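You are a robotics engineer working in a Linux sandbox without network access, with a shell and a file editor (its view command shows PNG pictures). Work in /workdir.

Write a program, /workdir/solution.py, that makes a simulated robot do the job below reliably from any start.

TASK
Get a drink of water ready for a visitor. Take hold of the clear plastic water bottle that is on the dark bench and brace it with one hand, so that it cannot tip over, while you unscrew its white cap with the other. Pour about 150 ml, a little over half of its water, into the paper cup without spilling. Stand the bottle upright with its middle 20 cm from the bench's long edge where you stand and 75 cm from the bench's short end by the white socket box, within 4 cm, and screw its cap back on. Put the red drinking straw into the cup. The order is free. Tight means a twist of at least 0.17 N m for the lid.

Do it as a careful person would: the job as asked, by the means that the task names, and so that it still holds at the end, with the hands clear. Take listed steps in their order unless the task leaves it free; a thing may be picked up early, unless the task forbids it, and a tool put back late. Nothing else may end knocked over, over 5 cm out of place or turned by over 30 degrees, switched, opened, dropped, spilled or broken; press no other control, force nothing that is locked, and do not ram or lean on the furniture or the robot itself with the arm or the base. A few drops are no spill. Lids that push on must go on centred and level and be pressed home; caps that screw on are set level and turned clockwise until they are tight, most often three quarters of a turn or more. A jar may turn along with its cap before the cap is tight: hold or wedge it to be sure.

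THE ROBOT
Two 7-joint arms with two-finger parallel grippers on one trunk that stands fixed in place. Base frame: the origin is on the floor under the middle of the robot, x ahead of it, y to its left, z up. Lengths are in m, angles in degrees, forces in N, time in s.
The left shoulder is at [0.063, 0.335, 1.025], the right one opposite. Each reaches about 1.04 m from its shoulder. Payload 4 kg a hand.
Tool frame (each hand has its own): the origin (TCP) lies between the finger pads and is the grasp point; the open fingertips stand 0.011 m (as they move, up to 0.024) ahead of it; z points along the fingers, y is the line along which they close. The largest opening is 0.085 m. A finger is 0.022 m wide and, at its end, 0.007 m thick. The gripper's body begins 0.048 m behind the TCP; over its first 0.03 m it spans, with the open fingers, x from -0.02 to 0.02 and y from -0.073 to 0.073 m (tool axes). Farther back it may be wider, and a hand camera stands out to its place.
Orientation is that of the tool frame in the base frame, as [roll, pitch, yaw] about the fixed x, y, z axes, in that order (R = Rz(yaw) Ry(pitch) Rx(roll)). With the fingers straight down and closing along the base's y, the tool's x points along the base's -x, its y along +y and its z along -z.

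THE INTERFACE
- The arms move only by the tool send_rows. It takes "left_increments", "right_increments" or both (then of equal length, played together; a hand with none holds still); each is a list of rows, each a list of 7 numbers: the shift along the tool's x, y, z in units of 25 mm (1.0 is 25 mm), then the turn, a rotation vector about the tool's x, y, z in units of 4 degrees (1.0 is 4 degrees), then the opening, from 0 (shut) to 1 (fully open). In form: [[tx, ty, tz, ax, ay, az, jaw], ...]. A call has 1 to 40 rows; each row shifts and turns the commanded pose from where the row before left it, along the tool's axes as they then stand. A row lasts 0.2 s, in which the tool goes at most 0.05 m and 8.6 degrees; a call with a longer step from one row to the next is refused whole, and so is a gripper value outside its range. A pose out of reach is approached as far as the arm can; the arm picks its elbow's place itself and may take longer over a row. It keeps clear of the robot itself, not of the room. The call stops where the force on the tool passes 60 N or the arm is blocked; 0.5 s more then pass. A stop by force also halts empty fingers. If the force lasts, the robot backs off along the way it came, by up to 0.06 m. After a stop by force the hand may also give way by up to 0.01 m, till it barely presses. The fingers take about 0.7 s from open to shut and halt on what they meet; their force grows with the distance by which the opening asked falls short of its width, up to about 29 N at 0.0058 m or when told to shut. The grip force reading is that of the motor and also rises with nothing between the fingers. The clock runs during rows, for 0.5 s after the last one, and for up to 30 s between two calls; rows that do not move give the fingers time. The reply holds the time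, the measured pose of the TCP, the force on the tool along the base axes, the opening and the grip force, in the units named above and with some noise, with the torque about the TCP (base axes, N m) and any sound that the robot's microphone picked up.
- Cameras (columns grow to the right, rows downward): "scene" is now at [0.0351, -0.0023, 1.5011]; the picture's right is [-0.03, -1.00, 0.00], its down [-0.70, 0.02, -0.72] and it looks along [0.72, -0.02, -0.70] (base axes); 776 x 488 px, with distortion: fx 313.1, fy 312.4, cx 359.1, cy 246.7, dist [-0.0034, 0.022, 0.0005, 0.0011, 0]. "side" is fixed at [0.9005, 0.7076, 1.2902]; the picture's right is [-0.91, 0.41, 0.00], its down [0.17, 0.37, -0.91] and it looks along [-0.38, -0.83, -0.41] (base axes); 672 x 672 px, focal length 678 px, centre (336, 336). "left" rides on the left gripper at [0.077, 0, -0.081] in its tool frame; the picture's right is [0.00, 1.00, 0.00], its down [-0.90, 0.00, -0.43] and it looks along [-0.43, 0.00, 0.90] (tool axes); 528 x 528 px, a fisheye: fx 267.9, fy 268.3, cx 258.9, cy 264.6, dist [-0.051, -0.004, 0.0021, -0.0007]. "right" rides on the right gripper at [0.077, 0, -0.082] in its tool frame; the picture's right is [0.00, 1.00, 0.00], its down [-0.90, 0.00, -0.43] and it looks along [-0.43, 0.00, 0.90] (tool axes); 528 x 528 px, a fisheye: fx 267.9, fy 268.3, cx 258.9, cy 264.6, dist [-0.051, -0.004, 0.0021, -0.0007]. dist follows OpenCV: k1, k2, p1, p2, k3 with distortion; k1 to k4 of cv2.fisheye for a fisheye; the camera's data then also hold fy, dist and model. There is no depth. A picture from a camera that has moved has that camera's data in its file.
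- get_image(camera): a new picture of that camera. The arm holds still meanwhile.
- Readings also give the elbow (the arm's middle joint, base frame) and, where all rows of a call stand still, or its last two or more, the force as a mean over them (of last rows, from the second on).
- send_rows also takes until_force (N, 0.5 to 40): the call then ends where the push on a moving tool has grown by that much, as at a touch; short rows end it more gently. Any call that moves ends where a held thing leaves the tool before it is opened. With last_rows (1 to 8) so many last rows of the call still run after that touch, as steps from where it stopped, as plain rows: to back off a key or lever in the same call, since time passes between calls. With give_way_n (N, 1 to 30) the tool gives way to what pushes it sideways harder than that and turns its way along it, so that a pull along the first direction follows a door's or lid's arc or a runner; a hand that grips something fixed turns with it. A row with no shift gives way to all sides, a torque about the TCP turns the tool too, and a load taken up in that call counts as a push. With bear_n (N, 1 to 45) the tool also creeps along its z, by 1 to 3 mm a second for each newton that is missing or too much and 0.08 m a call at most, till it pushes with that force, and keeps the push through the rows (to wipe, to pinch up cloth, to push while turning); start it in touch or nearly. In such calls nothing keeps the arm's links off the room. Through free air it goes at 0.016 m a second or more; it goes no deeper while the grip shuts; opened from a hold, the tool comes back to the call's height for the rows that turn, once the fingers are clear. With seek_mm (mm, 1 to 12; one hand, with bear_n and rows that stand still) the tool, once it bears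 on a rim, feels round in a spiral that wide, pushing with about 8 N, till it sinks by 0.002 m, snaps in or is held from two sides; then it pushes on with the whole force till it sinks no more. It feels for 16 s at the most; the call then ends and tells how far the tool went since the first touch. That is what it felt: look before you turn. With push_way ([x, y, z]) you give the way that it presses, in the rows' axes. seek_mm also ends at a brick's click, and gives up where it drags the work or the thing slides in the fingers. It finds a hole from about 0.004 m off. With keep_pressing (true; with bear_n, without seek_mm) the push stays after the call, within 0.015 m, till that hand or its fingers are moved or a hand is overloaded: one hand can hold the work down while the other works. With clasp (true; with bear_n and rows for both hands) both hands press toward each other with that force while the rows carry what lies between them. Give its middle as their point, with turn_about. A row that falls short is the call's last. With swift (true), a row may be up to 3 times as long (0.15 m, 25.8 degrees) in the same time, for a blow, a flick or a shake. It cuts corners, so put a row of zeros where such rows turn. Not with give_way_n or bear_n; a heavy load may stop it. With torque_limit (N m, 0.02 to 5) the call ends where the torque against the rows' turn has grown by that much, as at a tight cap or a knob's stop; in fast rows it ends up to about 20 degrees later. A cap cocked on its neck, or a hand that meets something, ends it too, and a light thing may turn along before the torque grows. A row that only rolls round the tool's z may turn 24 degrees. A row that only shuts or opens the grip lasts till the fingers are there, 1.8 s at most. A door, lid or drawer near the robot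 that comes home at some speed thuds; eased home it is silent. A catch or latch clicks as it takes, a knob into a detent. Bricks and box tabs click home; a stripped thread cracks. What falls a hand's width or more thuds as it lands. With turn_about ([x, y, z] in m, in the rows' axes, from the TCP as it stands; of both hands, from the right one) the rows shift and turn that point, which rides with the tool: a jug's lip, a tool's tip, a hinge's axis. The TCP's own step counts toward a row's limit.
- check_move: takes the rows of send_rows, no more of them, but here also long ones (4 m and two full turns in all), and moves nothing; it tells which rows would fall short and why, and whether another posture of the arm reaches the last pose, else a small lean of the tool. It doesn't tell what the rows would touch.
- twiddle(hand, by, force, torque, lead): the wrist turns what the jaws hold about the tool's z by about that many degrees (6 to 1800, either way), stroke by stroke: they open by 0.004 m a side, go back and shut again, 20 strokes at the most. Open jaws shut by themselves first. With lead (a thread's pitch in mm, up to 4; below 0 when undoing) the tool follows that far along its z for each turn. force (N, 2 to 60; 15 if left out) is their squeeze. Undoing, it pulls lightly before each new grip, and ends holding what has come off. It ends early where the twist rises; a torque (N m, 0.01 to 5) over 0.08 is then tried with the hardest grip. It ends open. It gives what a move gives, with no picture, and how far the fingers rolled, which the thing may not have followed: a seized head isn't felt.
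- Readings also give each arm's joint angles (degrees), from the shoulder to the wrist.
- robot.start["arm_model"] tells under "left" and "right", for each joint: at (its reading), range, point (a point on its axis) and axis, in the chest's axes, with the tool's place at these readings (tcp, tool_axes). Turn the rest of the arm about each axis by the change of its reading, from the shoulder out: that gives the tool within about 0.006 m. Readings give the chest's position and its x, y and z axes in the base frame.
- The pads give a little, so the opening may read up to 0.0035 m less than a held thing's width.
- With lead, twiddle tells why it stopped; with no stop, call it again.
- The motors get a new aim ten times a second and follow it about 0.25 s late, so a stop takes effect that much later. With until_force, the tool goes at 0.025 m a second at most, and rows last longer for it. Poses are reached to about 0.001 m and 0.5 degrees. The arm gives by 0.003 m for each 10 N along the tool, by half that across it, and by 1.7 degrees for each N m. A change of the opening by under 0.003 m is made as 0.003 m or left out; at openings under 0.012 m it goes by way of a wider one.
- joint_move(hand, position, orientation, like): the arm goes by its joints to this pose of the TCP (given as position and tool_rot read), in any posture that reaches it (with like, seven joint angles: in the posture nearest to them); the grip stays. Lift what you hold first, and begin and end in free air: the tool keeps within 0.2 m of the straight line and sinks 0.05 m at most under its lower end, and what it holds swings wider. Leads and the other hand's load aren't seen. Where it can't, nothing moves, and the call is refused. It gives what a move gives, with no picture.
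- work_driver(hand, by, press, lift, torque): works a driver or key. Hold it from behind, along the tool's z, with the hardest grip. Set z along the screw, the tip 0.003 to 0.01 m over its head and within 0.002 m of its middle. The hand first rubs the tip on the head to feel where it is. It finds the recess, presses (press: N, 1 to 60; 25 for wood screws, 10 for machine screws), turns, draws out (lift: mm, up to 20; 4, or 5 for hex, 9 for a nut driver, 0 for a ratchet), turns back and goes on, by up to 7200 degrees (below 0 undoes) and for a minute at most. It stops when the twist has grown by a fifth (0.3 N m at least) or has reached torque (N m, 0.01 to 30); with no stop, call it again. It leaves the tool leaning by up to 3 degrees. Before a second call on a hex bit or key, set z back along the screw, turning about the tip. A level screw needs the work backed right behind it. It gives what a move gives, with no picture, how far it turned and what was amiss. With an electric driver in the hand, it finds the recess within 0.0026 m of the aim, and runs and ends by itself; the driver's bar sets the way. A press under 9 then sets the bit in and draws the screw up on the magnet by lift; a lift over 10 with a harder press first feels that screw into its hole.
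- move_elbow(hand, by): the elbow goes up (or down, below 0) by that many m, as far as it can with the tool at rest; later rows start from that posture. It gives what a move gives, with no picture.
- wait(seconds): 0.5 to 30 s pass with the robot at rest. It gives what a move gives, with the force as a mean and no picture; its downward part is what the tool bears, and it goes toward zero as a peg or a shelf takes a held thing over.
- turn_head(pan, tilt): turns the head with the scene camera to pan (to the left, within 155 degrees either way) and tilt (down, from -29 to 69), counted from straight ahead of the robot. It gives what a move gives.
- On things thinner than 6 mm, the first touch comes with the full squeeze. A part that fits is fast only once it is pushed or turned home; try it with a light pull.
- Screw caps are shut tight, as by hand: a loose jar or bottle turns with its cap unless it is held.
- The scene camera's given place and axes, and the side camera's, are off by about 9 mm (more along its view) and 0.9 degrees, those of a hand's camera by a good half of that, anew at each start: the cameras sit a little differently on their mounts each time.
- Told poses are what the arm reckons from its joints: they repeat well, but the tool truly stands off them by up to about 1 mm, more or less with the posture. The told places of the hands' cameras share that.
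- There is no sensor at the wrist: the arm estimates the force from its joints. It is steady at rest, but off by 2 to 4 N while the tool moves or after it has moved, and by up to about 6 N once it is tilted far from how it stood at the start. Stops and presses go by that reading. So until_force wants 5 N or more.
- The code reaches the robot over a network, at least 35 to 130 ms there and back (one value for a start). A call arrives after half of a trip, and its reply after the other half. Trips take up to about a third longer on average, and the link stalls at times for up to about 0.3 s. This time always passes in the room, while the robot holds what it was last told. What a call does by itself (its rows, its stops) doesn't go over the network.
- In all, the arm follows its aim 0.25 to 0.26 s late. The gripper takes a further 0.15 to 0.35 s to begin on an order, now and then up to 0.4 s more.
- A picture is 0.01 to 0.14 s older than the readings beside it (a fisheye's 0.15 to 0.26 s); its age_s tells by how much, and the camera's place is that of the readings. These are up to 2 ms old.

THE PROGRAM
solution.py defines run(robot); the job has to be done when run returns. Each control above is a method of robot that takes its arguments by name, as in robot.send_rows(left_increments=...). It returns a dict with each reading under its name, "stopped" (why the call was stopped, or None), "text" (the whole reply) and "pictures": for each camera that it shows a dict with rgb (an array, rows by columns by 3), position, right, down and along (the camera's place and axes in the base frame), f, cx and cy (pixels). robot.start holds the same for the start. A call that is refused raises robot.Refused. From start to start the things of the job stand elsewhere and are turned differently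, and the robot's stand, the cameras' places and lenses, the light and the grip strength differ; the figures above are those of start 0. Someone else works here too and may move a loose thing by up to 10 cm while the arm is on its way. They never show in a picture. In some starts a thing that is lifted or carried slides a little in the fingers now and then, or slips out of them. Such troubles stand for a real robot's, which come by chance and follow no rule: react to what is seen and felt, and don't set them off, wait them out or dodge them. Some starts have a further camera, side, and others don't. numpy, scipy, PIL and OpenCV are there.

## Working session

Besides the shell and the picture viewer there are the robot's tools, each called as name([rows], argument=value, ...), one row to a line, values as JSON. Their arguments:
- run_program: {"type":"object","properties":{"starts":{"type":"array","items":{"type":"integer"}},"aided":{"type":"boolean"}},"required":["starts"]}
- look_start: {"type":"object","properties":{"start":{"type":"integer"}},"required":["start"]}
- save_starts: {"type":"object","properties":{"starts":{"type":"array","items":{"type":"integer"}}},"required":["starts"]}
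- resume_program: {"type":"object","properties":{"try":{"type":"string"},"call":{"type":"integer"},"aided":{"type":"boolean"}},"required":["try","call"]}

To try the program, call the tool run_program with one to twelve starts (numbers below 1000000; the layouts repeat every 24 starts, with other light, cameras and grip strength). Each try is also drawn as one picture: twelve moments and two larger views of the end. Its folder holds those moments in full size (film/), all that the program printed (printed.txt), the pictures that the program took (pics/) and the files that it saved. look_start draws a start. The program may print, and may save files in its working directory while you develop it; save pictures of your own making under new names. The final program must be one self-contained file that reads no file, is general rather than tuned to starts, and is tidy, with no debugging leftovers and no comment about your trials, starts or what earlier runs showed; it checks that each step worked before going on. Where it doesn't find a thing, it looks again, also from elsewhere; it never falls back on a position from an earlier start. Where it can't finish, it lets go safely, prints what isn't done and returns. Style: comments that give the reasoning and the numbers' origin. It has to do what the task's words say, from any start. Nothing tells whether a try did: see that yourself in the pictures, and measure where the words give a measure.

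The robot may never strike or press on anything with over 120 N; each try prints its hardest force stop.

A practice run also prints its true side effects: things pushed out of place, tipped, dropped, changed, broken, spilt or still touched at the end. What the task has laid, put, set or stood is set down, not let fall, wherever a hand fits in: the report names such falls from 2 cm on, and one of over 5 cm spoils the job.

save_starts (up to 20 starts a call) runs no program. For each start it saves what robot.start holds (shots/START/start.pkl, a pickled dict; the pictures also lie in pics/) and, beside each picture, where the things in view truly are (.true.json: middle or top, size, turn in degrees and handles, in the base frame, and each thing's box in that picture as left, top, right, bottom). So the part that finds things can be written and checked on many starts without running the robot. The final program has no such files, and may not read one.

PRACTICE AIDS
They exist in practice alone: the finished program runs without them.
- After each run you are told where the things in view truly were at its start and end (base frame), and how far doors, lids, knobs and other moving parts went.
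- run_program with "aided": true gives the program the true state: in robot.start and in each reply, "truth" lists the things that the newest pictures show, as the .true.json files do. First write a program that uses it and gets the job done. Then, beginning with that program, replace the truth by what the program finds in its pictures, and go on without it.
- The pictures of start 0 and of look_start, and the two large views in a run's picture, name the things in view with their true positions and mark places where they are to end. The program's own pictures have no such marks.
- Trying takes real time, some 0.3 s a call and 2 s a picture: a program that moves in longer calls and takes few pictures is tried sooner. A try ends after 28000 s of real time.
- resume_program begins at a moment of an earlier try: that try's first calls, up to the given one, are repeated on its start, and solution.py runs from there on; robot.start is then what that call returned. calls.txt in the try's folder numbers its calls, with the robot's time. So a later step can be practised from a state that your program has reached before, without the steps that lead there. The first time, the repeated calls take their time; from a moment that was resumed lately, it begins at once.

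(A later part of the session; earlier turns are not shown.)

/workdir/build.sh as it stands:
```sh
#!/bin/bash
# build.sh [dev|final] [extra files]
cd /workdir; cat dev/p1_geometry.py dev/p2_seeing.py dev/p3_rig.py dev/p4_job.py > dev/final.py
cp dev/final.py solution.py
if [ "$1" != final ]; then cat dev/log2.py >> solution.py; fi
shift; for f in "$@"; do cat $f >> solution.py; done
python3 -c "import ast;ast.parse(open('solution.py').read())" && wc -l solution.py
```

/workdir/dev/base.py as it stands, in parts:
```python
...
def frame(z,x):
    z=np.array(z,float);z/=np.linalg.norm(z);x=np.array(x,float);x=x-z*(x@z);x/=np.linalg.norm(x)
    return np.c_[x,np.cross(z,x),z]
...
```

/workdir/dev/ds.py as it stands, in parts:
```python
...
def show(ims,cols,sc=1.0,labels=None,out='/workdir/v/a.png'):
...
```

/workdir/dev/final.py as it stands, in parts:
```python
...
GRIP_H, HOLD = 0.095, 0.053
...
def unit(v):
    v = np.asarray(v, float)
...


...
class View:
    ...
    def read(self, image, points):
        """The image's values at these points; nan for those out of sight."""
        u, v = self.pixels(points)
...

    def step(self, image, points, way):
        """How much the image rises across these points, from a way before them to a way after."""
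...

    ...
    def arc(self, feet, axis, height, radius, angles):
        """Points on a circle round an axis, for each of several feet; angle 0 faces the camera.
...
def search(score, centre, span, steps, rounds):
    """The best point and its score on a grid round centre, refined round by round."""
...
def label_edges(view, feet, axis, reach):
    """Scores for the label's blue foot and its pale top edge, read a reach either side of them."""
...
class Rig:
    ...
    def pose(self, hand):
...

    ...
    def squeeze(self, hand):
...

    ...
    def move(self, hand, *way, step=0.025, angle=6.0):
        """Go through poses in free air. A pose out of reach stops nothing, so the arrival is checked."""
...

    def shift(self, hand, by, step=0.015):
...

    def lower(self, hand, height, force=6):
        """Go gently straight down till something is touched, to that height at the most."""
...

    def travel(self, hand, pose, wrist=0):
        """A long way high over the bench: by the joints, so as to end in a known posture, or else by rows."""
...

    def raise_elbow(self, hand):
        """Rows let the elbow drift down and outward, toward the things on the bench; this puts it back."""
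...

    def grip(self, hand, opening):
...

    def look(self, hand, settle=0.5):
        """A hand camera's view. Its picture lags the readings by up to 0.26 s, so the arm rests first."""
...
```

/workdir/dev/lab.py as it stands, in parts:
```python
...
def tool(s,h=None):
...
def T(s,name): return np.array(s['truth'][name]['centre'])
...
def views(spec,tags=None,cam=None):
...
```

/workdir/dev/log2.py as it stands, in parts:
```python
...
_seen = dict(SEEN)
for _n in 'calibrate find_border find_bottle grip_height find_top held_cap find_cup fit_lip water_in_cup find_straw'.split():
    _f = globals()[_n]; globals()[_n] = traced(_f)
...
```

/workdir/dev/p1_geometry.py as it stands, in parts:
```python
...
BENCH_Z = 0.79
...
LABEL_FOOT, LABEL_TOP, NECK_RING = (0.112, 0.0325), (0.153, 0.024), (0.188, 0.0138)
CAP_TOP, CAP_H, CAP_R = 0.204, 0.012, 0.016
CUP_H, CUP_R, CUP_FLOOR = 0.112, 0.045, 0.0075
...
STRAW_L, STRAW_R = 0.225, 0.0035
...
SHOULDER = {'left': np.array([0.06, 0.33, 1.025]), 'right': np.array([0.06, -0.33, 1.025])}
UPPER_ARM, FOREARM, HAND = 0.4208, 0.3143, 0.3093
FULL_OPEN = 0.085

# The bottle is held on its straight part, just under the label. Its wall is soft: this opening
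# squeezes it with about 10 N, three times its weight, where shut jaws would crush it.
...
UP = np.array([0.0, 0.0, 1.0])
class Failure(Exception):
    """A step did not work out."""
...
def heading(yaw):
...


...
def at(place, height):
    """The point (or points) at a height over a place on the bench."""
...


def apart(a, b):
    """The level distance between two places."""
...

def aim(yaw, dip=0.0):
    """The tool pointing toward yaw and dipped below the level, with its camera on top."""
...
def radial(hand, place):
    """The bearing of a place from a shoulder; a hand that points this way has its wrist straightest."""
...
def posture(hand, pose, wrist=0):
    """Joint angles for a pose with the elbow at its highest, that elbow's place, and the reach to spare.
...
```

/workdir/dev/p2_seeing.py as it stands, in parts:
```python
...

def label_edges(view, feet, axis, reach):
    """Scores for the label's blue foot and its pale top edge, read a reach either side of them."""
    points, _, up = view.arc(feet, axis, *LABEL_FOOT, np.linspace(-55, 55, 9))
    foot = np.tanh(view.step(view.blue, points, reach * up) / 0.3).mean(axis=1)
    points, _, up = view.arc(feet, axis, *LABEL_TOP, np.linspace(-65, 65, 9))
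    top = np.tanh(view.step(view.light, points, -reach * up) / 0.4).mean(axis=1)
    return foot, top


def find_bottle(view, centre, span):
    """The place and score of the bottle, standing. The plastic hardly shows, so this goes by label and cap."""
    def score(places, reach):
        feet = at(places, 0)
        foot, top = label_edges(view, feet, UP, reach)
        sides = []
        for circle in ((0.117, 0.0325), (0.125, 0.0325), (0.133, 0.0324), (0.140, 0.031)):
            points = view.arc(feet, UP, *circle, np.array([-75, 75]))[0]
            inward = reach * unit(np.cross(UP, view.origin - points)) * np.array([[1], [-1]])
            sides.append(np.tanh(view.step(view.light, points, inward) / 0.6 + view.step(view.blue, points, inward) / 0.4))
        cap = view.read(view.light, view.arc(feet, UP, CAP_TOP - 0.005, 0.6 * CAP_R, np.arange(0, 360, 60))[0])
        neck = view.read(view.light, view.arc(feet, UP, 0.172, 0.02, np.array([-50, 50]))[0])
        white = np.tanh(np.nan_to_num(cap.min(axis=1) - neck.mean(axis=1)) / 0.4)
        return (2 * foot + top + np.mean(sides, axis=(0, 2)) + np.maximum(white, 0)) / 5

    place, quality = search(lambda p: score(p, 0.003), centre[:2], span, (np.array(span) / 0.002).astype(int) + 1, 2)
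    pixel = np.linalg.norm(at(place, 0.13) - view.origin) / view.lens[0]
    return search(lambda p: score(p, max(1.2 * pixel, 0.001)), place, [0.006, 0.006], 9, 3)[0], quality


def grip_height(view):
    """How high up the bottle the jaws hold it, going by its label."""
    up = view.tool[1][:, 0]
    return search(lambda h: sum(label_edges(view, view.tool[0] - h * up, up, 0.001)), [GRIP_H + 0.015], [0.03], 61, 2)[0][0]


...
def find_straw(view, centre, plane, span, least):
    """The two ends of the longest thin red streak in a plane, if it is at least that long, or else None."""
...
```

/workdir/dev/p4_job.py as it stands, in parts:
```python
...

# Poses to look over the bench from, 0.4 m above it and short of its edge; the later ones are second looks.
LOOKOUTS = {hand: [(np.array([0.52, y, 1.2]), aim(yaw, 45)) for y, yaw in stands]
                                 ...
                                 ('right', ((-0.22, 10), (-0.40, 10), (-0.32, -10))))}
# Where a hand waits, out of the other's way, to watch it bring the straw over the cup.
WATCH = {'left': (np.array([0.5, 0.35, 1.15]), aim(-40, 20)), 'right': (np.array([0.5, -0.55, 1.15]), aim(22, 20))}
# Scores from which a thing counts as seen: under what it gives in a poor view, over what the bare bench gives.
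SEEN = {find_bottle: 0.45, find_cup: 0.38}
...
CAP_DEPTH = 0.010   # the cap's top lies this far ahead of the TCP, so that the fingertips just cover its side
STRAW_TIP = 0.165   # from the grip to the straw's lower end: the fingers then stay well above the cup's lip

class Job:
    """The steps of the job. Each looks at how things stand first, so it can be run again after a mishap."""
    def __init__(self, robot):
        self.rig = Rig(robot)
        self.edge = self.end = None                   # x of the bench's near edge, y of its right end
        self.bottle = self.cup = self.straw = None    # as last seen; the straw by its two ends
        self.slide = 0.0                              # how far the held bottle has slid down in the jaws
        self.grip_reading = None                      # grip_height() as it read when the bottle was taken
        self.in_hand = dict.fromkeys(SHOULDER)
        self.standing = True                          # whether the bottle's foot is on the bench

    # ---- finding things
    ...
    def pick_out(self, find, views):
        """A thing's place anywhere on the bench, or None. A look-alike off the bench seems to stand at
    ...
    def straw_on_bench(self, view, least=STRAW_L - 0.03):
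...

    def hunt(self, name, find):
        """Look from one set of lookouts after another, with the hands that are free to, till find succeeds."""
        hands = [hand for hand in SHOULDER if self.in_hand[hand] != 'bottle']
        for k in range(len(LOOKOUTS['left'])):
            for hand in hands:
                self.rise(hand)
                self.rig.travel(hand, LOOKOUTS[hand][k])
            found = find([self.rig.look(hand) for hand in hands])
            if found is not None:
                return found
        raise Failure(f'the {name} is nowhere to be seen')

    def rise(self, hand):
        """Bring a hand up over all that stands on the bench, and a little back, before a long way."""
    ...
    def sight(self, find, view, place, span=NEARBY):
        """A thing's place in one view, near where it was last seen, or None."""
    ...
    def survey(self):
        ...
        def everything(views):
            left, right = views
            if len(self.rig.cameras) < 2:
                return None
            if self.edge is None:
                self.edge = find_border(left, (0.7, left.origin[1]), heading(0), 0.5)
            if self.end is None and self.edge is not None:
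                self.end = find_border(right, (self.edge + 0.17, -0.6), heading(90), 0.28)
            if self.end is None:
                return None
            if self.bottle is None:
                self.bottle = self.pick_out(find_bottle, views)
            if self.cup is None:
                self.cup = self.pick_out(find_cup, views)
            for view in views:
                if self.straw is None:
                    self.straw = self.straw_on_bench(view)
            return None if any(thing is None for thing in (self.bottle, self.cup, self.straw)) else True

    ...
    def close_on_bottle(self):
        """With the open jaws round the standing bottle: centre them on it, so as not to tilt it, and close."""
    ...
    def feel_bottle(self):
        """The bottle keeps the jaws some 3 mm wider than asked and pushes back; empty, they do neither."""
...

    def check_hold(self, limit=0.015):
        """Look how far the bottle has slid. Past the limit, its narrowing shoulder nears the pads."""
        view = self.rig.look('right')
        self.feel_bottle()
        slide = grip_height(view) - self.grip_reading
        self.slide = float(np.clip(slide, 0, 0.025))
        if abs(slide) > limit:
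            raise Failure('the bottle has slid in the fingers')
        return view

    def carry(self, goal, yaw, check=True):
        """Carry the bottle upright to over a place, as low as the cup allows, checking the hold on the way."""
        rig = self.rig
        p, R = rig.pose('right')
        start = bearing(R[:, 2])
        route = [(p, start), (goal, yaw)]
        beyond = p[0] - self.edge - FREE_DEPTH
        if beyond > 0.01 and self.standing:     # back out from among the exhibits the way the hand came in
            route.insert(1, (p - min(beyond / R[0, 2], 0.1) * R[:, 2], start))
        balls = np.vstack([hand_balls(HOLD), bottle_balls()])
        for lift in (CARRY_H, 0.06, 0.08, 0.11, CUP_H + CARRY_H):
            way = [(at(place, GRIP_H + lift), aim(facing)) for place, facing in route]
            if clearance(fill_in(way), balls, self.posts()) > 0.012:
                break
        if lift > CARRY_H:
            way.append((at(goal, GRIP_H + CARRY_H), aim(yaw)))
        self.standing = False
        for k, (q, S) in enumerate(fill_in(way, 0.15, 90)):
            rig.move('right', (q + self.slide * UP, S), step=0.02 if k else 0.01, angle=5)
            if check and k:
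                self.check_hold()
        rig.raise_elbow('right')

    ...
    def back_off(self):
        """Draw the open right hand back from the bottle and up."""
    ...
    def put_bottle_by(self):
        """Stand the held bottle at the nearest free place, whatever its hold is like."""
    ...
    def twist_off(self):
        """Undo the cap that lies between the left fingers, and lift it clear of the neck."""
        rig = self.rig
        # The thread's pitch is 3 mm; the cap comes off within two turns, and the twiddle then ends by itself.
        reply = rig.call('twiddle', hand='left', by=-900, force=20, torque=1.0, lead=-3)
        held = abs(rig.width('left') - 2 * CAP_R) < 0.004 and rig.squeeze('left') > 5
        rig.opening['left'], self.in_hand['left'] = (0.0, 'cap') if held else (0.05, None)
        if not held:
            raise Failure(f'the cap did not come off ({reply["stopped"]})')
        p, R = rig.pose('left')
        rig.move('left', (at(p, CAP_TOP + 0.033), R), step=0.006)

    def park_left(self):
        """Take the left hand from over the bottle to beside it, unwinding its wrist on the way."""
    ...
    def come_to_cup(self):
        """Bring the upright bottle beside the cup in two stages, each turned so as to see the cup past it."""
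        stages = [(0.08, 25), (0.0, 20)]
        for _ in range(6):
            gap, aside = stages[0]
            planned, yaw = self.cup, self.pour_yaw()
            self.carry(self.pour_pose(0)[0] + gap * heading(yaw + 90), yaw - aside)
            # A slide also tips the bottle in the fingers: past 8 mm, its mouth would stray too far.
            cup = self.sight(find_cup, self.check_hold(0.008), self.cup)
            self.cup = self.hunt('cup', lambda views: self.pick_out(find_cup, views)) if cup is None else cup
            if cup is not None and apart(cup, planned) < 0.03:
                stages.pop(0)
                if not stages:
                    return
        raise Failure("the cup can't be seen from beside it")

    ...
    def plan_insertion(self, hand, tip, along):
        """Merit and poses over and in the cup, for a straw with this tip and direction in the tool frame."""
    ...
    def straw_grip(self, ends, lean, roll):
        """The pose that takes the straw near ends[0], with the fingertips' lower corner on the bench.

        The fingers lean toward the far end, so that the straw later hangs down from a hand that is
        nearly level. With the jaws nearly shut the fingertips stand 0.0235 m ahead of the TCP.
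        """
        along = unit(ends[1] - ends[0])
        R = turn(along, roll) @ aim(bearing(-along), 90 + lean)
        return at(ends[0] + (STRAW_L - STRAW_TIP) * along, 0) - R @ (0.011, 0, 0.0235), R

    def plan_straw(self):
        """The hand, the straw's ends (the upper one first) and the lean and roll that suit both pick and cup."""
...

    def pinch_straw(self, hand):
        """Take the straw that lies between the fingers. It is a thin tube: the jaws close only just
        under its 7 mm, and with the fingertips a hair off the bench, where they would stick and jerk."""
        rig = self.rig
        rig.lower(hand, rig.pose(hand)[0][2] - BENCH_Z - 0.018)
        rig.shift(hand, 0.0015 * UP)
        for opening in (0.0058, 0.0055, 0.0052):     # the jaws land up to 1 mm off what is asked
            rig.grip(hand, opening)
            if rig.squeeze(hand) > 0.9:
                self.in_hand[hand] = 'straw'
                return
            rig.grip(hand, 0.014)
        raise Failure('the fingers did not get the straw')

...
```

View /workdir/v/a.png

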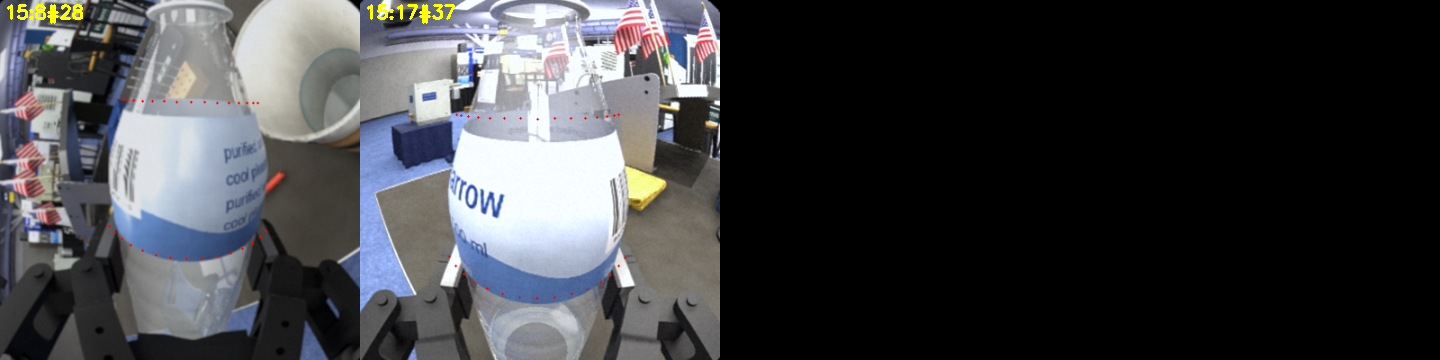

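```bash
cd /workdir && cat > dev/t28.py <<'EOF'
exec(open('/workdir/dev/lab.py').read())
def label_strip(view, slides, mode):
    up = view.tool[1][:, 0]
    feet = view.tool[0] - (GRIP_H + slides) * up
    hs=np.arange(0.110, 0.156, 0.001)
    rings=np.array([view.arc(feet, up, h, np.interp(h,(0.133,0.14,0.153),(0.0325,0.031,0.024)), np.linspace(-40, 40, 17))[0] for h in hs])
    out=[]
    for img in (view.light,view.blue):
        s=np.tanh(view.step(img,rings,0.0015*up)/0.3)
        out.append(s.mean(axis=2)[...,None] if mode else s)
    s=np.concatenate(out,axis=2).transpose(1,0,2).reshape(len(slides),-1)
    return unit(s)
res={0:[],1:[],2:[]}
for s,v in views('8,9,14,15','held regripped open carried cupnear tilt45 tilt75 poured check_hold close_on_bottle','right'):
    if s['run']=='009_start7' or s['now']['right_grip_width']>0.07: continue
    p,R=tool(s); b=T(s,'water bottle'); c=R.T@(b-p); up=R[:,0]
    foot=search(lambda h: label_edges(v, p - h * up, up, 0.001)[0], [GRIP_H + 0.01], [0.025], 51, 2)
    if s['tag'] in ('held','regripped') or s['tag'].startswith('close_on'):
        first={m:label_strip(v,np.zeros((1,1)),m)[0] for m in (0,1)}; c0=c; f0=foot[0][0]; continue
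    for m in (0,1):
        (sl,),q=search(lambda x:label_strip(v,x,m)@first[m],[0.012],[0.018],37,1)
        res[m].append((s['id'],1000*(c0[0]-c[0]),1000*sl,q))
    res[2].append((s['id'],1000*(c0[0]-c[0]),1000*(foot[0][0]-f0),foot[1]))
for m,r in res.items():
    a=np.array([x[1:] for x in r]); ok=a[:,0]<15; e=(a[:,1]-a[:,0])
    print('mode',m,len(a),'sd %.1f'%e[ok].std(),'max %.1f'%np.abs(e[ok]).max(),'q min %.2f'%a[ok,2].min(),'still max %.1f'%np.abs(a[a[:,0]<2,1]).max())
    print('   ',' '.join('%s %.0f/%.0f/%.2f'%x for x in r if abs(x[2]-x[1])>4.5 or x[1]>15))
EOF
python3 dev/t28.py
```

```text
mode 0 198 sd 1.5 max 6.4 q min 0.51 still max 4.0
    9:8#22 19/27/0.35 9:8#23 20/27/0.43 9:8#24 20/28/0.39 9:8#32 21/28/0.36 9:8#33 17/16/0.58 14:11#22 5/10/0.81 14:11#26 5/10/0.84 14:11#27 10/16/0.74 14:11#35 10/16/0.76 14:11#36 9/15/0.78 14:12#36 8/13/0.73 15:17#41 4/9/0.52
mode 1 198 sd 1.5 max 6.4 q min 0.81 still max 4.0
    9:8#22 19/28/0.75 9:8#23 20/27/0.73 9:8#24 20/28/0.55 9:8#32 21/27/0.46 9:8#33 17/16/0.88 14:11#22 5/10/0.90 14:11#26 5/10/0.92 14:11#27 10/16/0.86 14:11#35 10/16/0.85 14:11#36 9/15/0.88 14:12#36 8/13/0.93
mode 2 198 sd 1.4 max 5.8 q min 0.54 still max 4.0
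    9:8#22 19/27/0.44 9:8#23 20/28/0.38 9:8#24 20/29/0.36 9:8#32 21/29/0.13 9:8#33 17/16/0.64 14:11#27 10/15/0.78 14:11#35 10/15/0.80 14:11#36 9/14/0.79
```

```bash
cd /workdir && python3 - <<'EOF'
s=open('dev/p2_seeing.py').read()
a=s.index('def label_edges'); b=s.index('def find_bottle')
s=s[:a]+'''def label_foot(view, feet, axis, reach):
    """The lower edge of the blue band at the label's foot, read a reach either side of it."""
    points, _, up = view.arc(feet, axis, *LABEL_FOOT, np.linspace(-55, 55, 9))
    return np.tanh(view.step(view.blue, points, reach * up) / 0.3).mean(axis=1)


'''+s[b:]
s=s.replace('''        foot, top = label_edges(view, feet, UP, reach)
''','''        points, _, up = view.arc(feet, UP, *LABEL_TOP, np.linspace(-65, 65, 9))
        top = np.tanh(view.step(view.light, points, -reach * up) / 0.4).mean(axis=1)
''')
s=s.replace("return (2 * foot + top + np.mean","return (2 * label_foot(view, feet, UP, reach) + top + np.mean")
s=s.replace("    return search(lambda h: sum(label_edges(view, view.tool[0] - h * up, up, 0.001)), [GRIP_H + 0.015], [0.03], 61, 2)[0][0]",
"    return search(lambda h: label_foot(view, view.tool[0] - h * up, up, 0.001), [GRIP_H + 0.01], [0.025], 51, 2)[0][0]")
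s=s.rstrip('\n')+'''


def held_straw(view, pose):
    """Tip and direction, in its tool frame, of the straw in a hand at that pose; None if it doesn't show.

    The straw can only turn and slide in the plane of the pads, so one view from the side places it.
    It is traced from the fingertips for as far as it stays redder than both its sides.
    """
    reach = np.arange(0.02, 0.22, 0.002)

    def lines(tried):
        angle, offset = np.radians(tried[:, 0]), tried[:, 1:]
        along = np.stack([-np.cos(angle), 0 * angle, np.sin(angle)], -1)
        across = np.cross(along, (0, -1, 0))
        return (FINGERTIP + offset * across)[:, None] + reach[:, None] * along[:, None], along, across

    def ridge(tried):
        points, _, across = lines(tried)
        on, *beside = (view.read(view.red, pose[0] + (points + d * across[:, None]) @ pose[1].T) for d in (0, 0.009, -0.009))
        return np.tanh(np.nan_to_num(on - np.maximum(*beside)) / 0.3)

    best, quality = search(lambda tried: ridge(tried)[:, reach < 0.11].mean(axis=1), [45, 0], [50, 0.02], (51, 21), 3)
    points, along, _ = lines(best[None])
    return (points[0, np.argmax(np.cumsum(ridge(best[None])[0] - 0.4))], along[0]) if quality > 0.5 else None


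'''
open('dev/p2_seeing.py','w').write(s)

s=open('dev/p1_geometry.py').read()
s=s.replace("FULL_OPEN = 0.085\n","FULL_OPEN = 0.085\nFINGERTIP = np.array([0.011, 0.0, 0.0235])     # its corner on the camera's side, with the jaws nearly shut\n")
open('dev/p1_geometry.py','w').write(s)

s=open('dev/p4_job.py').read()
a=s.index("# Where a hand waits"); b=s.index("# Scores from which")
s=s[:a]+s[b:]
s=s.replace("STRAW_TIP = 0.165 ","STRAW_TIP = 0.165 ")
s=s.replace('''        self.standing = True                          # whether the bottle's foot is on the bench
''','''        self.rest = {}                                # the pose in which a hand can lay down its cap or straw
        self.standing = True                          # whether the bottle's foot is on the bench
''')
a=s.index("    def check_hold"); b=s.index("    def carry")
s=s[:a]+'''    def check_hold(self, limit=0.012):
        """Look how far the bottle has slid. Past the limit, its narrowing shoulder nears the pads.

        As it slides it also tips toward the camera, so that its label seems to move 1.5 times as far.
        """
        view = self.rig.look('right')
        self.feel_bottle()
        slide = (grip_height(view) - self.grip_reading) / 1.5
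        self.slide = max(slide, 0.0)
        if abs(slide) > limit:
            raise Failure('the bottle has slid in the fingers')
        return view

'''+s[b:]
s=s.replace("""            # A slide also tips the bottle in the fingers: past 8 mm, its mouth would stray too far.
            cup = self.sight(find_cup, self.check_hold(0.008), self.cup)""","""            # Past 7 mm of slide the bottle has tipped by some 3 degrees, and its mouth would stray.
            cup = self.sight(find_cup, self.check_hold(0.007), self.cup)""")
s=s.replace("""        p, R = rig.pose('left')
        rig.move('left', (at(p, CAP_TOP + 0.033), R), step=0.006)
""","""        p, R = rig.pose('left')
        self.rest['left'] = at((p[0], p[1] + 0.17), CAP_H + CAP_DEPTH), aim(0, 90)
        rig.move('left', (at(p, CAP_TOP + 0.033), R), step=0.006)
""")
s=s.replace('''        nearly level. With the jaws nearly shut the fingertips stand 0.0235 m ahead of the TCP.
''','''        nearly level.
''').replace("- R @ (0.011, 0, 0.0235), R","- R @ FINGERTIP, R")
a=s.index("    def pinch_straw"); 
s=s[:a]+'''    def watch_pose(self, hand):
        """Where a hand waits to see the other's straw over the cup: 0.28 m off, square to that one's reach.
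        It points 25 degrees short of the cup, which spares its wrist; the fisheye sees the cup all the same."""
        side = 1 if hand == 'left' else -1
        away = radial(OTHER[hand], self.cup) + 90 * side
        return at(at(self.cup, 0) + 0.28 * heading(away), 0.34), aim(away + 180 + 25 * side, 20)

    def pick_straw(self, hand, ends, lean, roll):
        """Take the straw up off the bench; gives its tip and direction in the tool frame."""
        rig = self.rig
        p, R = self.straw_grip(ends, lean, roll)
        high = p + (-0.12, 0, 0.3), R
        rig.travel(hand, high)
        rig.grip(hand, 0.025)
        for offset in ((-0.04, 0, 0.07), (0, 0, 0.012)):
            # From close by the fingers hide the far end; the near one and the direction are what counts.
            seen = self.straw_on_bench(rig.look(hand), least=0.12)
            if seen is not None and (seen[1] - seen[0]) @ (ends[1] - ends[0]) < 0:
                seen = seen[::-1]
            if seen is None or apart(seen[0], ends[0]) > 0.03:
                raise Failure('the straw is not where it was')
            ends = np.array([seen[0], seen[0] + STRAW_L * unit(seen[1] - seen[0])])
            p, R = self.straw_grip(ends, lean, roll)
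            rig.move(hand, (p + offset, R), step=0.02)

        # The straw is a thin tube that a jerk cracks. So the fingertips find the bench and then rise a
        # hair, not to stick on it, and the jaws close only just under the tube's 7 mm. They land up to
        # 1 mm off what is asked, hence the further tries.
        rig.lower(hand, p[2] - BENCH_Z - 0.006)
        rig.shift(hand, 0.0015 * UP)
        for opening in (0.0058, 0.0055, 0.0052):
            rig.grip(hand, opening)
            if rig.squeeze(hand) > 0.9:
                break
            rig.grip(hand, 0.014)
        else:
            raise Failure('the fingers did not get the straw')
        p, R = self.rest[hand] = rig.pose(hand)
        self.in_hand[hand] = 'straw'
        rig.shift(hand, (-0.02, 0, 0.03), step=0.01)
        rig.move(hand, high)
        return R.T @ (ends[1] - p), R.T @ unit(ends[1] - ends[0])

    def feel_straw(self, hand):
        if self.rig.squeeze(hand) < 0.4:
            self.in_hand[hand] = None
            raise Failure('the straw has left the hand')

    def insert_straw(self, hand, tip, along):
        """Bring the straw over the cup, see from the side where its tip and the cup are, and put it in."""
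        rig, settled = self.rig, False
        for _ in range(4):
            self.feel_straw(hand)
            plan = self.plan_insertion(hand, tip, along)
            if plan is None:
                raise Failure('the straw has turned too far in the fingers')
            _, over, inside = plan
            rig.move(hand, over)
            if settled:
                break
            rig.raise_elbow(hand)
            view = rig.look(OTHER[hand])
            seen, cup = held_straw(view, rig.pose(hand)), self.sight(find_cup, view, self.cup)
            if seen is None or cup is None:
                self.feel_straw(hand)
                raise Failure("the straw and the cup can't both be seen")
            settled = np.linalg.norm(seen[0] - tip) < 0.02 and apart(cup, self.cup) < 0.02
            (tip, along), self.cup = seen, cup
        else:
            raise Failure("the straw's tip can't be brought over the cup")
        rig.move(hand, inside, step=0.015)
        rig.grip(hand, 0.04)
        self.in_hand[hand] = None
        rig.shift(hand, 0.02 * UP - 0.07 * inside[1][:, 2])
        rig.shift(hand, 0.1 * UP - 0.03 * inside[1][:, 2], step=0.025)

    def straw_in_cup(self, view):
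        """Whether a red streak rises from the cup's mouth."""
        across = unit(np.cross(UP, at(self.cup, 0) - view.origin))
        ends = find_straw(view, at(self.cup, 0.16), (UP, across), (0.12, 0.15), 0.05)
        return ends is not None and min(apart(end, self.cup) for end in ends) < CUP_R

    def put_straw(self):
        rig = self.rig
        ends = self.straw_on_bench(rig.look('left'))
        self.straw = self.hunt('straw', self.pick_out_straw) if ends is None else ends
        hand, *grip = self.plan_straw()
        self.rise(OTHER[hand])
        rig.move(OTHER[hand], self.watch_pose(OTHER[hand]))
        cup = self.sight(find_cup, rig.look(OTHER[hand]), self.cup)
        self.cup = self.hunt('cup', lambda views: self.pick_out(find_cup, views)) if cup is None else cup
        if cup is None:
            raise Failure('the cup is not where it was')
        self.insert_straw(hand, *self.pick_straw(hand, *grip))
        # Leaning toward one camera the straw is a mere dot, but then the other has it from the side.
        if not any(self.straw_in_cup(rig.look(camera)) for camera in (OTHER[hand], hand)):
            raise Failure('the straw does not stand in the cup')

    # ---- mishaps

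    def lay_down(self, hand):
        """Lay the cap or the straw on the bench."""
        rig = self.rig
        p, R = self.rest[hand]
        if rig.pose(hand)[0][2] > BENCH_Z + 0.06:
            self.rise(hand)
            rig.move(hand, (p + (-0.12, 0, 0.28), R))
        rig.move(hand, (p + 0.02 * UP, R))
        rig.lower(hand, p[2] - BENCH_Z)
        rig.grip(hand, 0.045)
        self.in_hand[hand] = None
        self.rise(hand)

    def recover(self):
        """After a failed step: the straw laid down, the left hand away from the bottle, and the bottle
        standing, either in a fresh grip or with the right hand drawn back."""
        rig = self.rig
        for hand in SHOULDER:
            if self.in_hand[hand] == 'straw':
                self.lay_down(hand)
        if apart(rig.pose('left')[0], rig.pose('right')[0]) < 0.08:
            self.park_left()
        p, R = rig.pose('right')
        if self.in_hand['right'] == 'bottle':
            self.put_bottle_by()
            self.close_on_bottle()
        elif p[2] < BENCH_Z + 0.15 and R[2, 0] > 0.8:
            rig.grip('right', FULL_OPEN)
            self.back_off()

    def let_go(self):
        """Set down whatever the hands still hold, and take them clear."""
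        if self.in_hand['right'] == 'bottle':
            self.put_bottle_by()
            self.back_off()
        for hand in SHOULDER:
            if self.in_hand[hand] in ('cap', 'straw'):
                self.lay_down(hand)
            self.rise(hand)


def attempt(action, name):
    try:
        action()
    except Failure as why:
        print(f'While {name}: {why}.')
        return False
    return True


def run(robot):
    job = Job(robot)
    # Each step with its name and the step it can't do without. The straw comes last: it would be in the
    # way of the pouring, and could tip the cup while that is empty.
    steps = [(job.survey, 'finding the things', None),
             (job.open_bottle, 'opening the bottle', job.survey),
             (job.pour, 'pouring the water', job.open_bottle),
             (job.close_bottle, 'screwing the cap back on', job.open_bottle),
             (job.stand_bottle, 'standing the bottle at its place', job.survey),
             (job.put_straw, 'putting the straw in the cup', job.survey)]
    undone = {}
    for step, name, needed in steps:
        undone[step] = name
        for _ in range(0 if needed in undone else 5):
            if attempt(step, name):
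                del undone[step]
                break
            attempt(job.recover, 'recovering')
    if undone:
        attempt(job.let_go, 'letting go')
    print('Not done: ' + ', '.join(undone.values()) + '.' if undone else 'The drink is ready.')
'''
s=s.replace('''    def hunt(self, name, find):''','''    def pick_out_straw(self, views):
        return next((ends for ends in map(self.straw_on_bench, views) if ends is not None), None)

    def hunt(self, name, find):''')
s=s.replace('''            for view in views:
                if self.straw is None:
                    self.straw = self.straw_on_bench(view)
''','''            if self.straw is None:
                self.straw = self.pick_out_straw(views)
''')
s=s.replace("# Poses to look over","OTHER = {'left': 'right', 'right': 'left'}\n# Poses to look over")
open('dev/p4_job.py','w').write(s)
s=open('dev/log2.py').read()
s=s.replace("water_in_cup find_straw'","water_in_cup find_straw held_straw'")
open('dev/log2.py','w').write(s)
EOF
./build.sh dev; cat > dev/t29.py <<'EOF'
exec(open('/workdir/dev/lab.py').read())
np.set_printoptions(precision=1)
L=[(s,v) for s,v in views('14,15','strawover put_straw','right') if s['now']['left_grip_width']<0.01]
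for s,v in L:
    p,R=tool(s,'left'); r=held_straw(v,(p,R))
    print(s['id'],r and (1000*r[0],'%.1f'%np.degrees(np.arctan2(r[1][2],-r[1][0])),1000*(p+R@(r[0]-r[1]*STRAW_L/2)-T(s,'drinking straw'))))
class Rb: start={}
j=Job(Rb)
for cup in ((0.64,-0.07),(0.64,-0.42),(0.9,-0.07),(0.9,-0.42),(0.77,-0.25)):
    j.cup=np.array(cup)
    for h in ('right','left'):
        w=j.watch_pose(h); q,e,sl=posture(h,w,-1); print(cup,h,np.round(w[0],2).tolist(),np.round(q),'%.3f'%sl,end=' | ')
    print()
EOF
python3 dev/t29.py; python3 dev/t25.py | tail -2
```

```text
1218 solution.py
14:7#63 (array([-148.3,    0. ,   88.7]), '24.6', array([-2.7,  2.8, -8.1]))
14:10#63 (array([-140.7,    0. ,   90.9]), '24.6', array([-0.7,  0.4, -1.4]))
14:11#63 (array([-144.7,    0. ,   91.9]), '25.0', array([-0.3,  1.9, -6.6]))
14:12#63 (array([-141.9,    0. ,   93.1]), '24.8', array([-0.2, -1.7, -4. ]))
14:13#63 (array([-145.7,    0. ,   94.4]), '24.3', array([ 0.8, -0.3, -6.3]))
14:14#63 (array([-143.9,    0. ,   98.2]), '25.2', array([ 3. , -2.5, -7. ]))
14:16#63 (array([-147. ,    0. ,   91.5]), '24.8', array([-1.4,  2.5, -7.3]))
15:8#45 (array([-138.2,    0. ,   91.7]), '25.9', array([-1.2, -0.1,  3.9]))
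15:11#47 (array([-144.6,    0. ,   92.1]), '25.2', array([-1. ,  1.9, -4. ]))
15:17#48 (array([-142.6,    0. ,   91.5]), '24.3', array([-0.5, -0.8, -2.5]))
(0.64, -0.07) right [0.48, -0.3, 1.13] [-35.  -4.   0. 135.  89. -58. -53.] 0.015 | (0.64, -0.07) left [0.53, 0.19, 1.13] [-11.   2.   0. 130.  79. -48. -51.] 0.027 | 
(0.64, -0.42) right [0.42, -0.59, 1.13] [-77.  13.   0. 117. 106. -77. -52.] 0.052 | (0.64, -0.42) left [0.68, -0.14, 1.13] [ 20.  42.   0.  68. 100. -51. -81.] 0.119 | 
(0.9, -0.07) right [0.78, -0.32, 1.13] [-20.  35.   0.  80.  97. -55. -73.] 0.123 | (0.9, -0.07) left [0.82, 0.2, 1.13] [ -8.  41.   0.  70. 100. -52. -79.] 0.126 | 
(0.9, -0.42) right [0.71, -0.63, 1.13] [-47.  40.   0.  70. 103. -65. -76.] 0.101 | (0.9, -0.42) left [0.93, -0.14, 1.13] [  14.   75.    0.    0.  120.  -66. -117.] -0.095 | 
(0.77, -0.25) right [0.59, -0.47, 1.13] [-44.  18.   0. 110.  95. -62. -58.] 0.067 | (0.77, -0.25) left [0.74, 0.03, 1.13] [  6.  36.   0.  79.  96. -49. -74.] 0.127 | 
4_start15 -14 -10 [-3. -3.] [-2.  0.] [-3. -0.] [0.6765 0.36  ] left (25, 0) 1.6 1.7 1.8
4_start16 -11 -5 [ 2. -3.] [1. 2.] [ 0. -2.] [0.706 0.36 ] left (25, 0) 1.6 1.7 1.8
```

```bash
cd /workdir && cat build.sh && wc -l dev/p*.py && cat dev/p1_geometry.py
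```

```text
#!/bin/bash
# build.sh [dev|final] [extra files]
cd /workdir; cat dev/p1_geometry.py dev/p2_seeing.py dev/p3_rig.py dev/p4_job.py > dev/final.py
cp dev/final.py solution.py
if [ "$1" != final ]; then cat dev/log2.py >> solution.py; fi
shift; for f in "$@"; do cat $f >> solution.py; done
python3 -c "import ast;ast.parse(open('solution.py').read())" && wc -l solution.py
  164 dev/p1_geometry.py
  267 dev/p2_seeing.py
   90 dev/p3_rig.py
  649 dev/p4_job.py
  192 dev/proto.py
 1362 total
"""Get a drink of water ready: open the bottle, pour, close it, stand it in its place, put the straw in the cup.

The right hand handles the bottle, always level and from the side. The left hand works the cap from above,
at a spot near the bench's edge that both arms can reach, and keeps the cap while the right hand pours.
Things are found with the two hand cameras, by fitting their known shapes to the pictures. The amount
poured is read off the water line in the cup.

Lengths are in m, angles in degrees. A pose is (position of the TCP, rotation matrix) in the base frame;
a height is counted from the bench top.
"""
import itertools

import cv2
import numpy as np
from scipy import ndimage
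from scipy.spatial.transform import Rotation

# What the task asks for.
POUR_ML = 150
FROM_EDGE, FROM_END = 0.20, 0.75

# Measured sizes of the bench and the things on it. Pairs are (height, radius).
BENCH_Z = 0.79
FREE_DEPTH = 0.22                  # the front strip of the bench; the exhibits stand behind it
BOTTLE_H, BOTTLE_R = 0.201, 0.032
BOTTLE_PROFILE = np.array([(0, 0.032), (0.128, 0.032), (0.15, 0.025), (0.18, 0.0145), (0.188, 0.0165), (0.201, 0.0135)])
LABEL_FOOT, LABEL_TOP, NECK_RING = (0.112, 0.0325), (0.153, 0.024), (0.188, 0.0138)
CAP_TOP, CAP_H, CAP_R = 0.204, 0.012, 0.016
CUP_H, CUP_R, CUP_FLOOR = 0.112, 0.045, 0.0075
CUP_LIP, LIP_R = (0.1102, 0.0442), 0.0018       # the middle of the rolled lip, and the roll's own radius
SLEEVE_TOP, STRIPE_TOP = (0.088, 0.0415), (0.065, 0.039)
STRAW_L, STRAW_R = 0.225, 0.0035

# The robot, from its arm model.
SHOULDER = {'left': np.array([0.06, 0.33, 1.025]), 'right': np.array([0.06, -0.33, 1.025])}
UPPER_ARM, FOREARM, HAND = 0.4208, 0.3143, 0.3093
FULL_OPEN = 0.085
FINGERTIP = np.array([0.011, 0.0, 0.0235])     # its corner on the camera's side, with the jaws nearly shut

# The bottle is held on its straight part, just under the label. Its wall is soft: this opening
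# squeezes it with about 10 N, three times its weight, where shut jaws would crush it.
GRIP_H, HOLD = 0.095, 0.053

UP = np.array([0.0, 0.0, 1.0])


class Failure(Exception):
    """A step did not work out."""


# ---------------------------------------------------------------------------------------------- geometry

def unit(v):
    v = np.asarray(v, float)
    return v / np.linalg.norm(v, axis=-1, keepdims=True)


def turn(axis, degrees):
    return Rotation.from_rotvec(unit(axis) * np.radians(degrees)).as_matrix()


def heading(yaw):
    return np.array([np.cos(np.radians(yaw)), np.sin(np.radians(yaw)), 0.0])


def bearing(v):
    return float(np.degrees(np.arctan2(v[1], v[0])))


def at(place, height):
    """The point (or points) at a height over a place on the bench."""
    place = np.asarray(place, float)
    return np.stack(np.broadcast_arrays(place[..., 0], place[..., 1], BENCH_Z + height), -1)


def apart(a, b):
    """The level distance between two places."""
    return float(np.hypot(a[0] - b[0], a[1] - b[1]))


def aim(yaw, dip=0.0):
    """The tool pointing toward yaw and dipped below the level, with its camera on top."""
    level = np.column_stack([UP, np.cross(heading(yaw), UP), heading(yaw)])
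    return level @ turn([0, 1, 0], -dip)


def radial(hand, place):
    """The bearing of a place from a shoulder; a hand that points this way has its wrist straightest."""
    return bearing(at(place, 0) - SHOULDER[hand])


def fill_in(way, step=0.02, angle=5.0):
    """The poses of a way, with more put in between so that no step is longer than given."""
    poses = [way[0]]
    for (p, R), (q, S) in zip(way, way[1:]):
        w = Rotation.from_matrix(R.T @ S).as_rotvec()
        n = int(np.ceil(max(np.linalg.norm(q - p) / step, np.degrees(np.linalg.norm(w)) / angle, 1)))
        poses += [(p + (q - p) * k / n, R @ Rotation.from_rotvec(w * k / n).as_matrix()) for k in range(1, n + 1)]
    return poses


def posture(hand, pose, wrist=0):
    """Joint angles for a pose with the elbow at its highest, that elbow's place, and the reach to spare.

    The wrist can take any pose bent one way or the other; wrist=-1 asks for it bent upward.
    The reach to spare counts 1 degree short of a joint's limit as 2 mm.
    """
    p, R = pose
    to_wrist = p - HAND * R[:, 2] - SHOULDER[hand]
    span = np.linalg.norm(to_wrist)
    d = np.clip(span, 0.15, UPPER_ARM + FOREARM - 1e-6)
    bend = np.degrees(np.arccos((d * d - UPPER_ARM ** 2 - FOREARM ** 2) / (2 * UPPER_ARM * FOREARM)))
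    lift = np.degrees(np.arccos(to_wrist[2] / span)
                      - np.arccos((d * d + UPPER_ARM ** 2 - FOREARM ** 2) / (2 * UPPER_ARM * d)))
    swing = bearing(to_wrist)
    plane = turn(UP, swing)
    left_over = (plane @ turn([0, 1, 0], lift + bend)).T @ R @ np.diag([-1.0, -1.0, 1.0])
    z = left_over[:, 2]
    roll = np.degrees(np.arctan(z[1] / (z[0] or 1e-9)))
    if wrist * (z @ heading(roll)) < 0:
        roll -= 180 * np.sign(roll)
    pitch = np.degrees(np.arctan2(z @ heading(roll), z[2]))
    spin = bearing(((turn(UP, roll) @ turn([0, 1, 0], pitch)).T @ left_over)[:, 0])
    side = 1 if hand == 'left' else -1
    joints = [-side * swing, lift, 0.0, bend, side * roll, pitch, side * spin]
    elbow = SHOULDER[hand] + UPPER_ARM * (plane @ turn([0, 1, 0], lift))[:, 2]
    spare = min(UPPER_ARM + FOREARM - 0.003 - span, 0.002 * min(143 - bend, 116 - abs(pitch), 170 - abs(spin)))
    return [float(j) for j in joints], elbow, spare


def slack(hand, way):
    return min(posture(hand, pose)[2] for pose in way)


def hand_balls(width):
    """Balls (x, y, z, radius in the tool frame) that cover fingers, knuckles, body, wrist and camera."""
    y = width / 2 + 0.005
    balls = [(0, s * y, z, 0.012) for s in (-1, 1) for z in (0.008, -0.012)]
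    balls += [(0, s * (y + 0.052) / 2, -0.032, 0.018) for s in (-1, 1)]
    balls += [(0, s * 0.052, z, 0.022) for s in (-1, 1) for z in (-0.055, -0.08)]
    balls += [(0, 0, z, 0.042) for z in (-0.09, -0.115, -0.14)]
    balls += [(0, 0, z, 0.049) for z in np.arange(-0.17, -0.33, -0.025)]
    balls += [(0.088, 0, -0.087, 0.024), (-0.042, 0, -0.095, 0.028)]
    balls += [(0.065, s * 0.028, -0.148, 0.026) for s in (-1, 1)]
    return np.array(balls)


def bottle_balls():
    """Balls that cover the bottle in the hand."""
    return np.array([(h - GRIP_H, 0, 0, np.interp(h, *BOTTLE_PROFILE.T)) for h in np.arange(0.012, BOTTLE_H, 0.012)])


def clearance(way, balls, posts):
    """The least gap along a way between the tool's balls and upright cylinders (place, radius, height)."""
    centres = np.concatenate([p + balls[:, :3] @ R.T for p, R in way])
    radii = np.tile(balls[:, 3], len(way))
    gaps = []
    for place, radius, height in posts:
        out = np.maximum(np.linalg.norm(centres[:, :2] - place[:2], axis=1) - radius, 0)
        over = np.maximum(centres[:, 2] - BENCH_Z - height, 0)
        gaps.append((np.hypot(out, over) - radii).min())
    return min(gaps)
```

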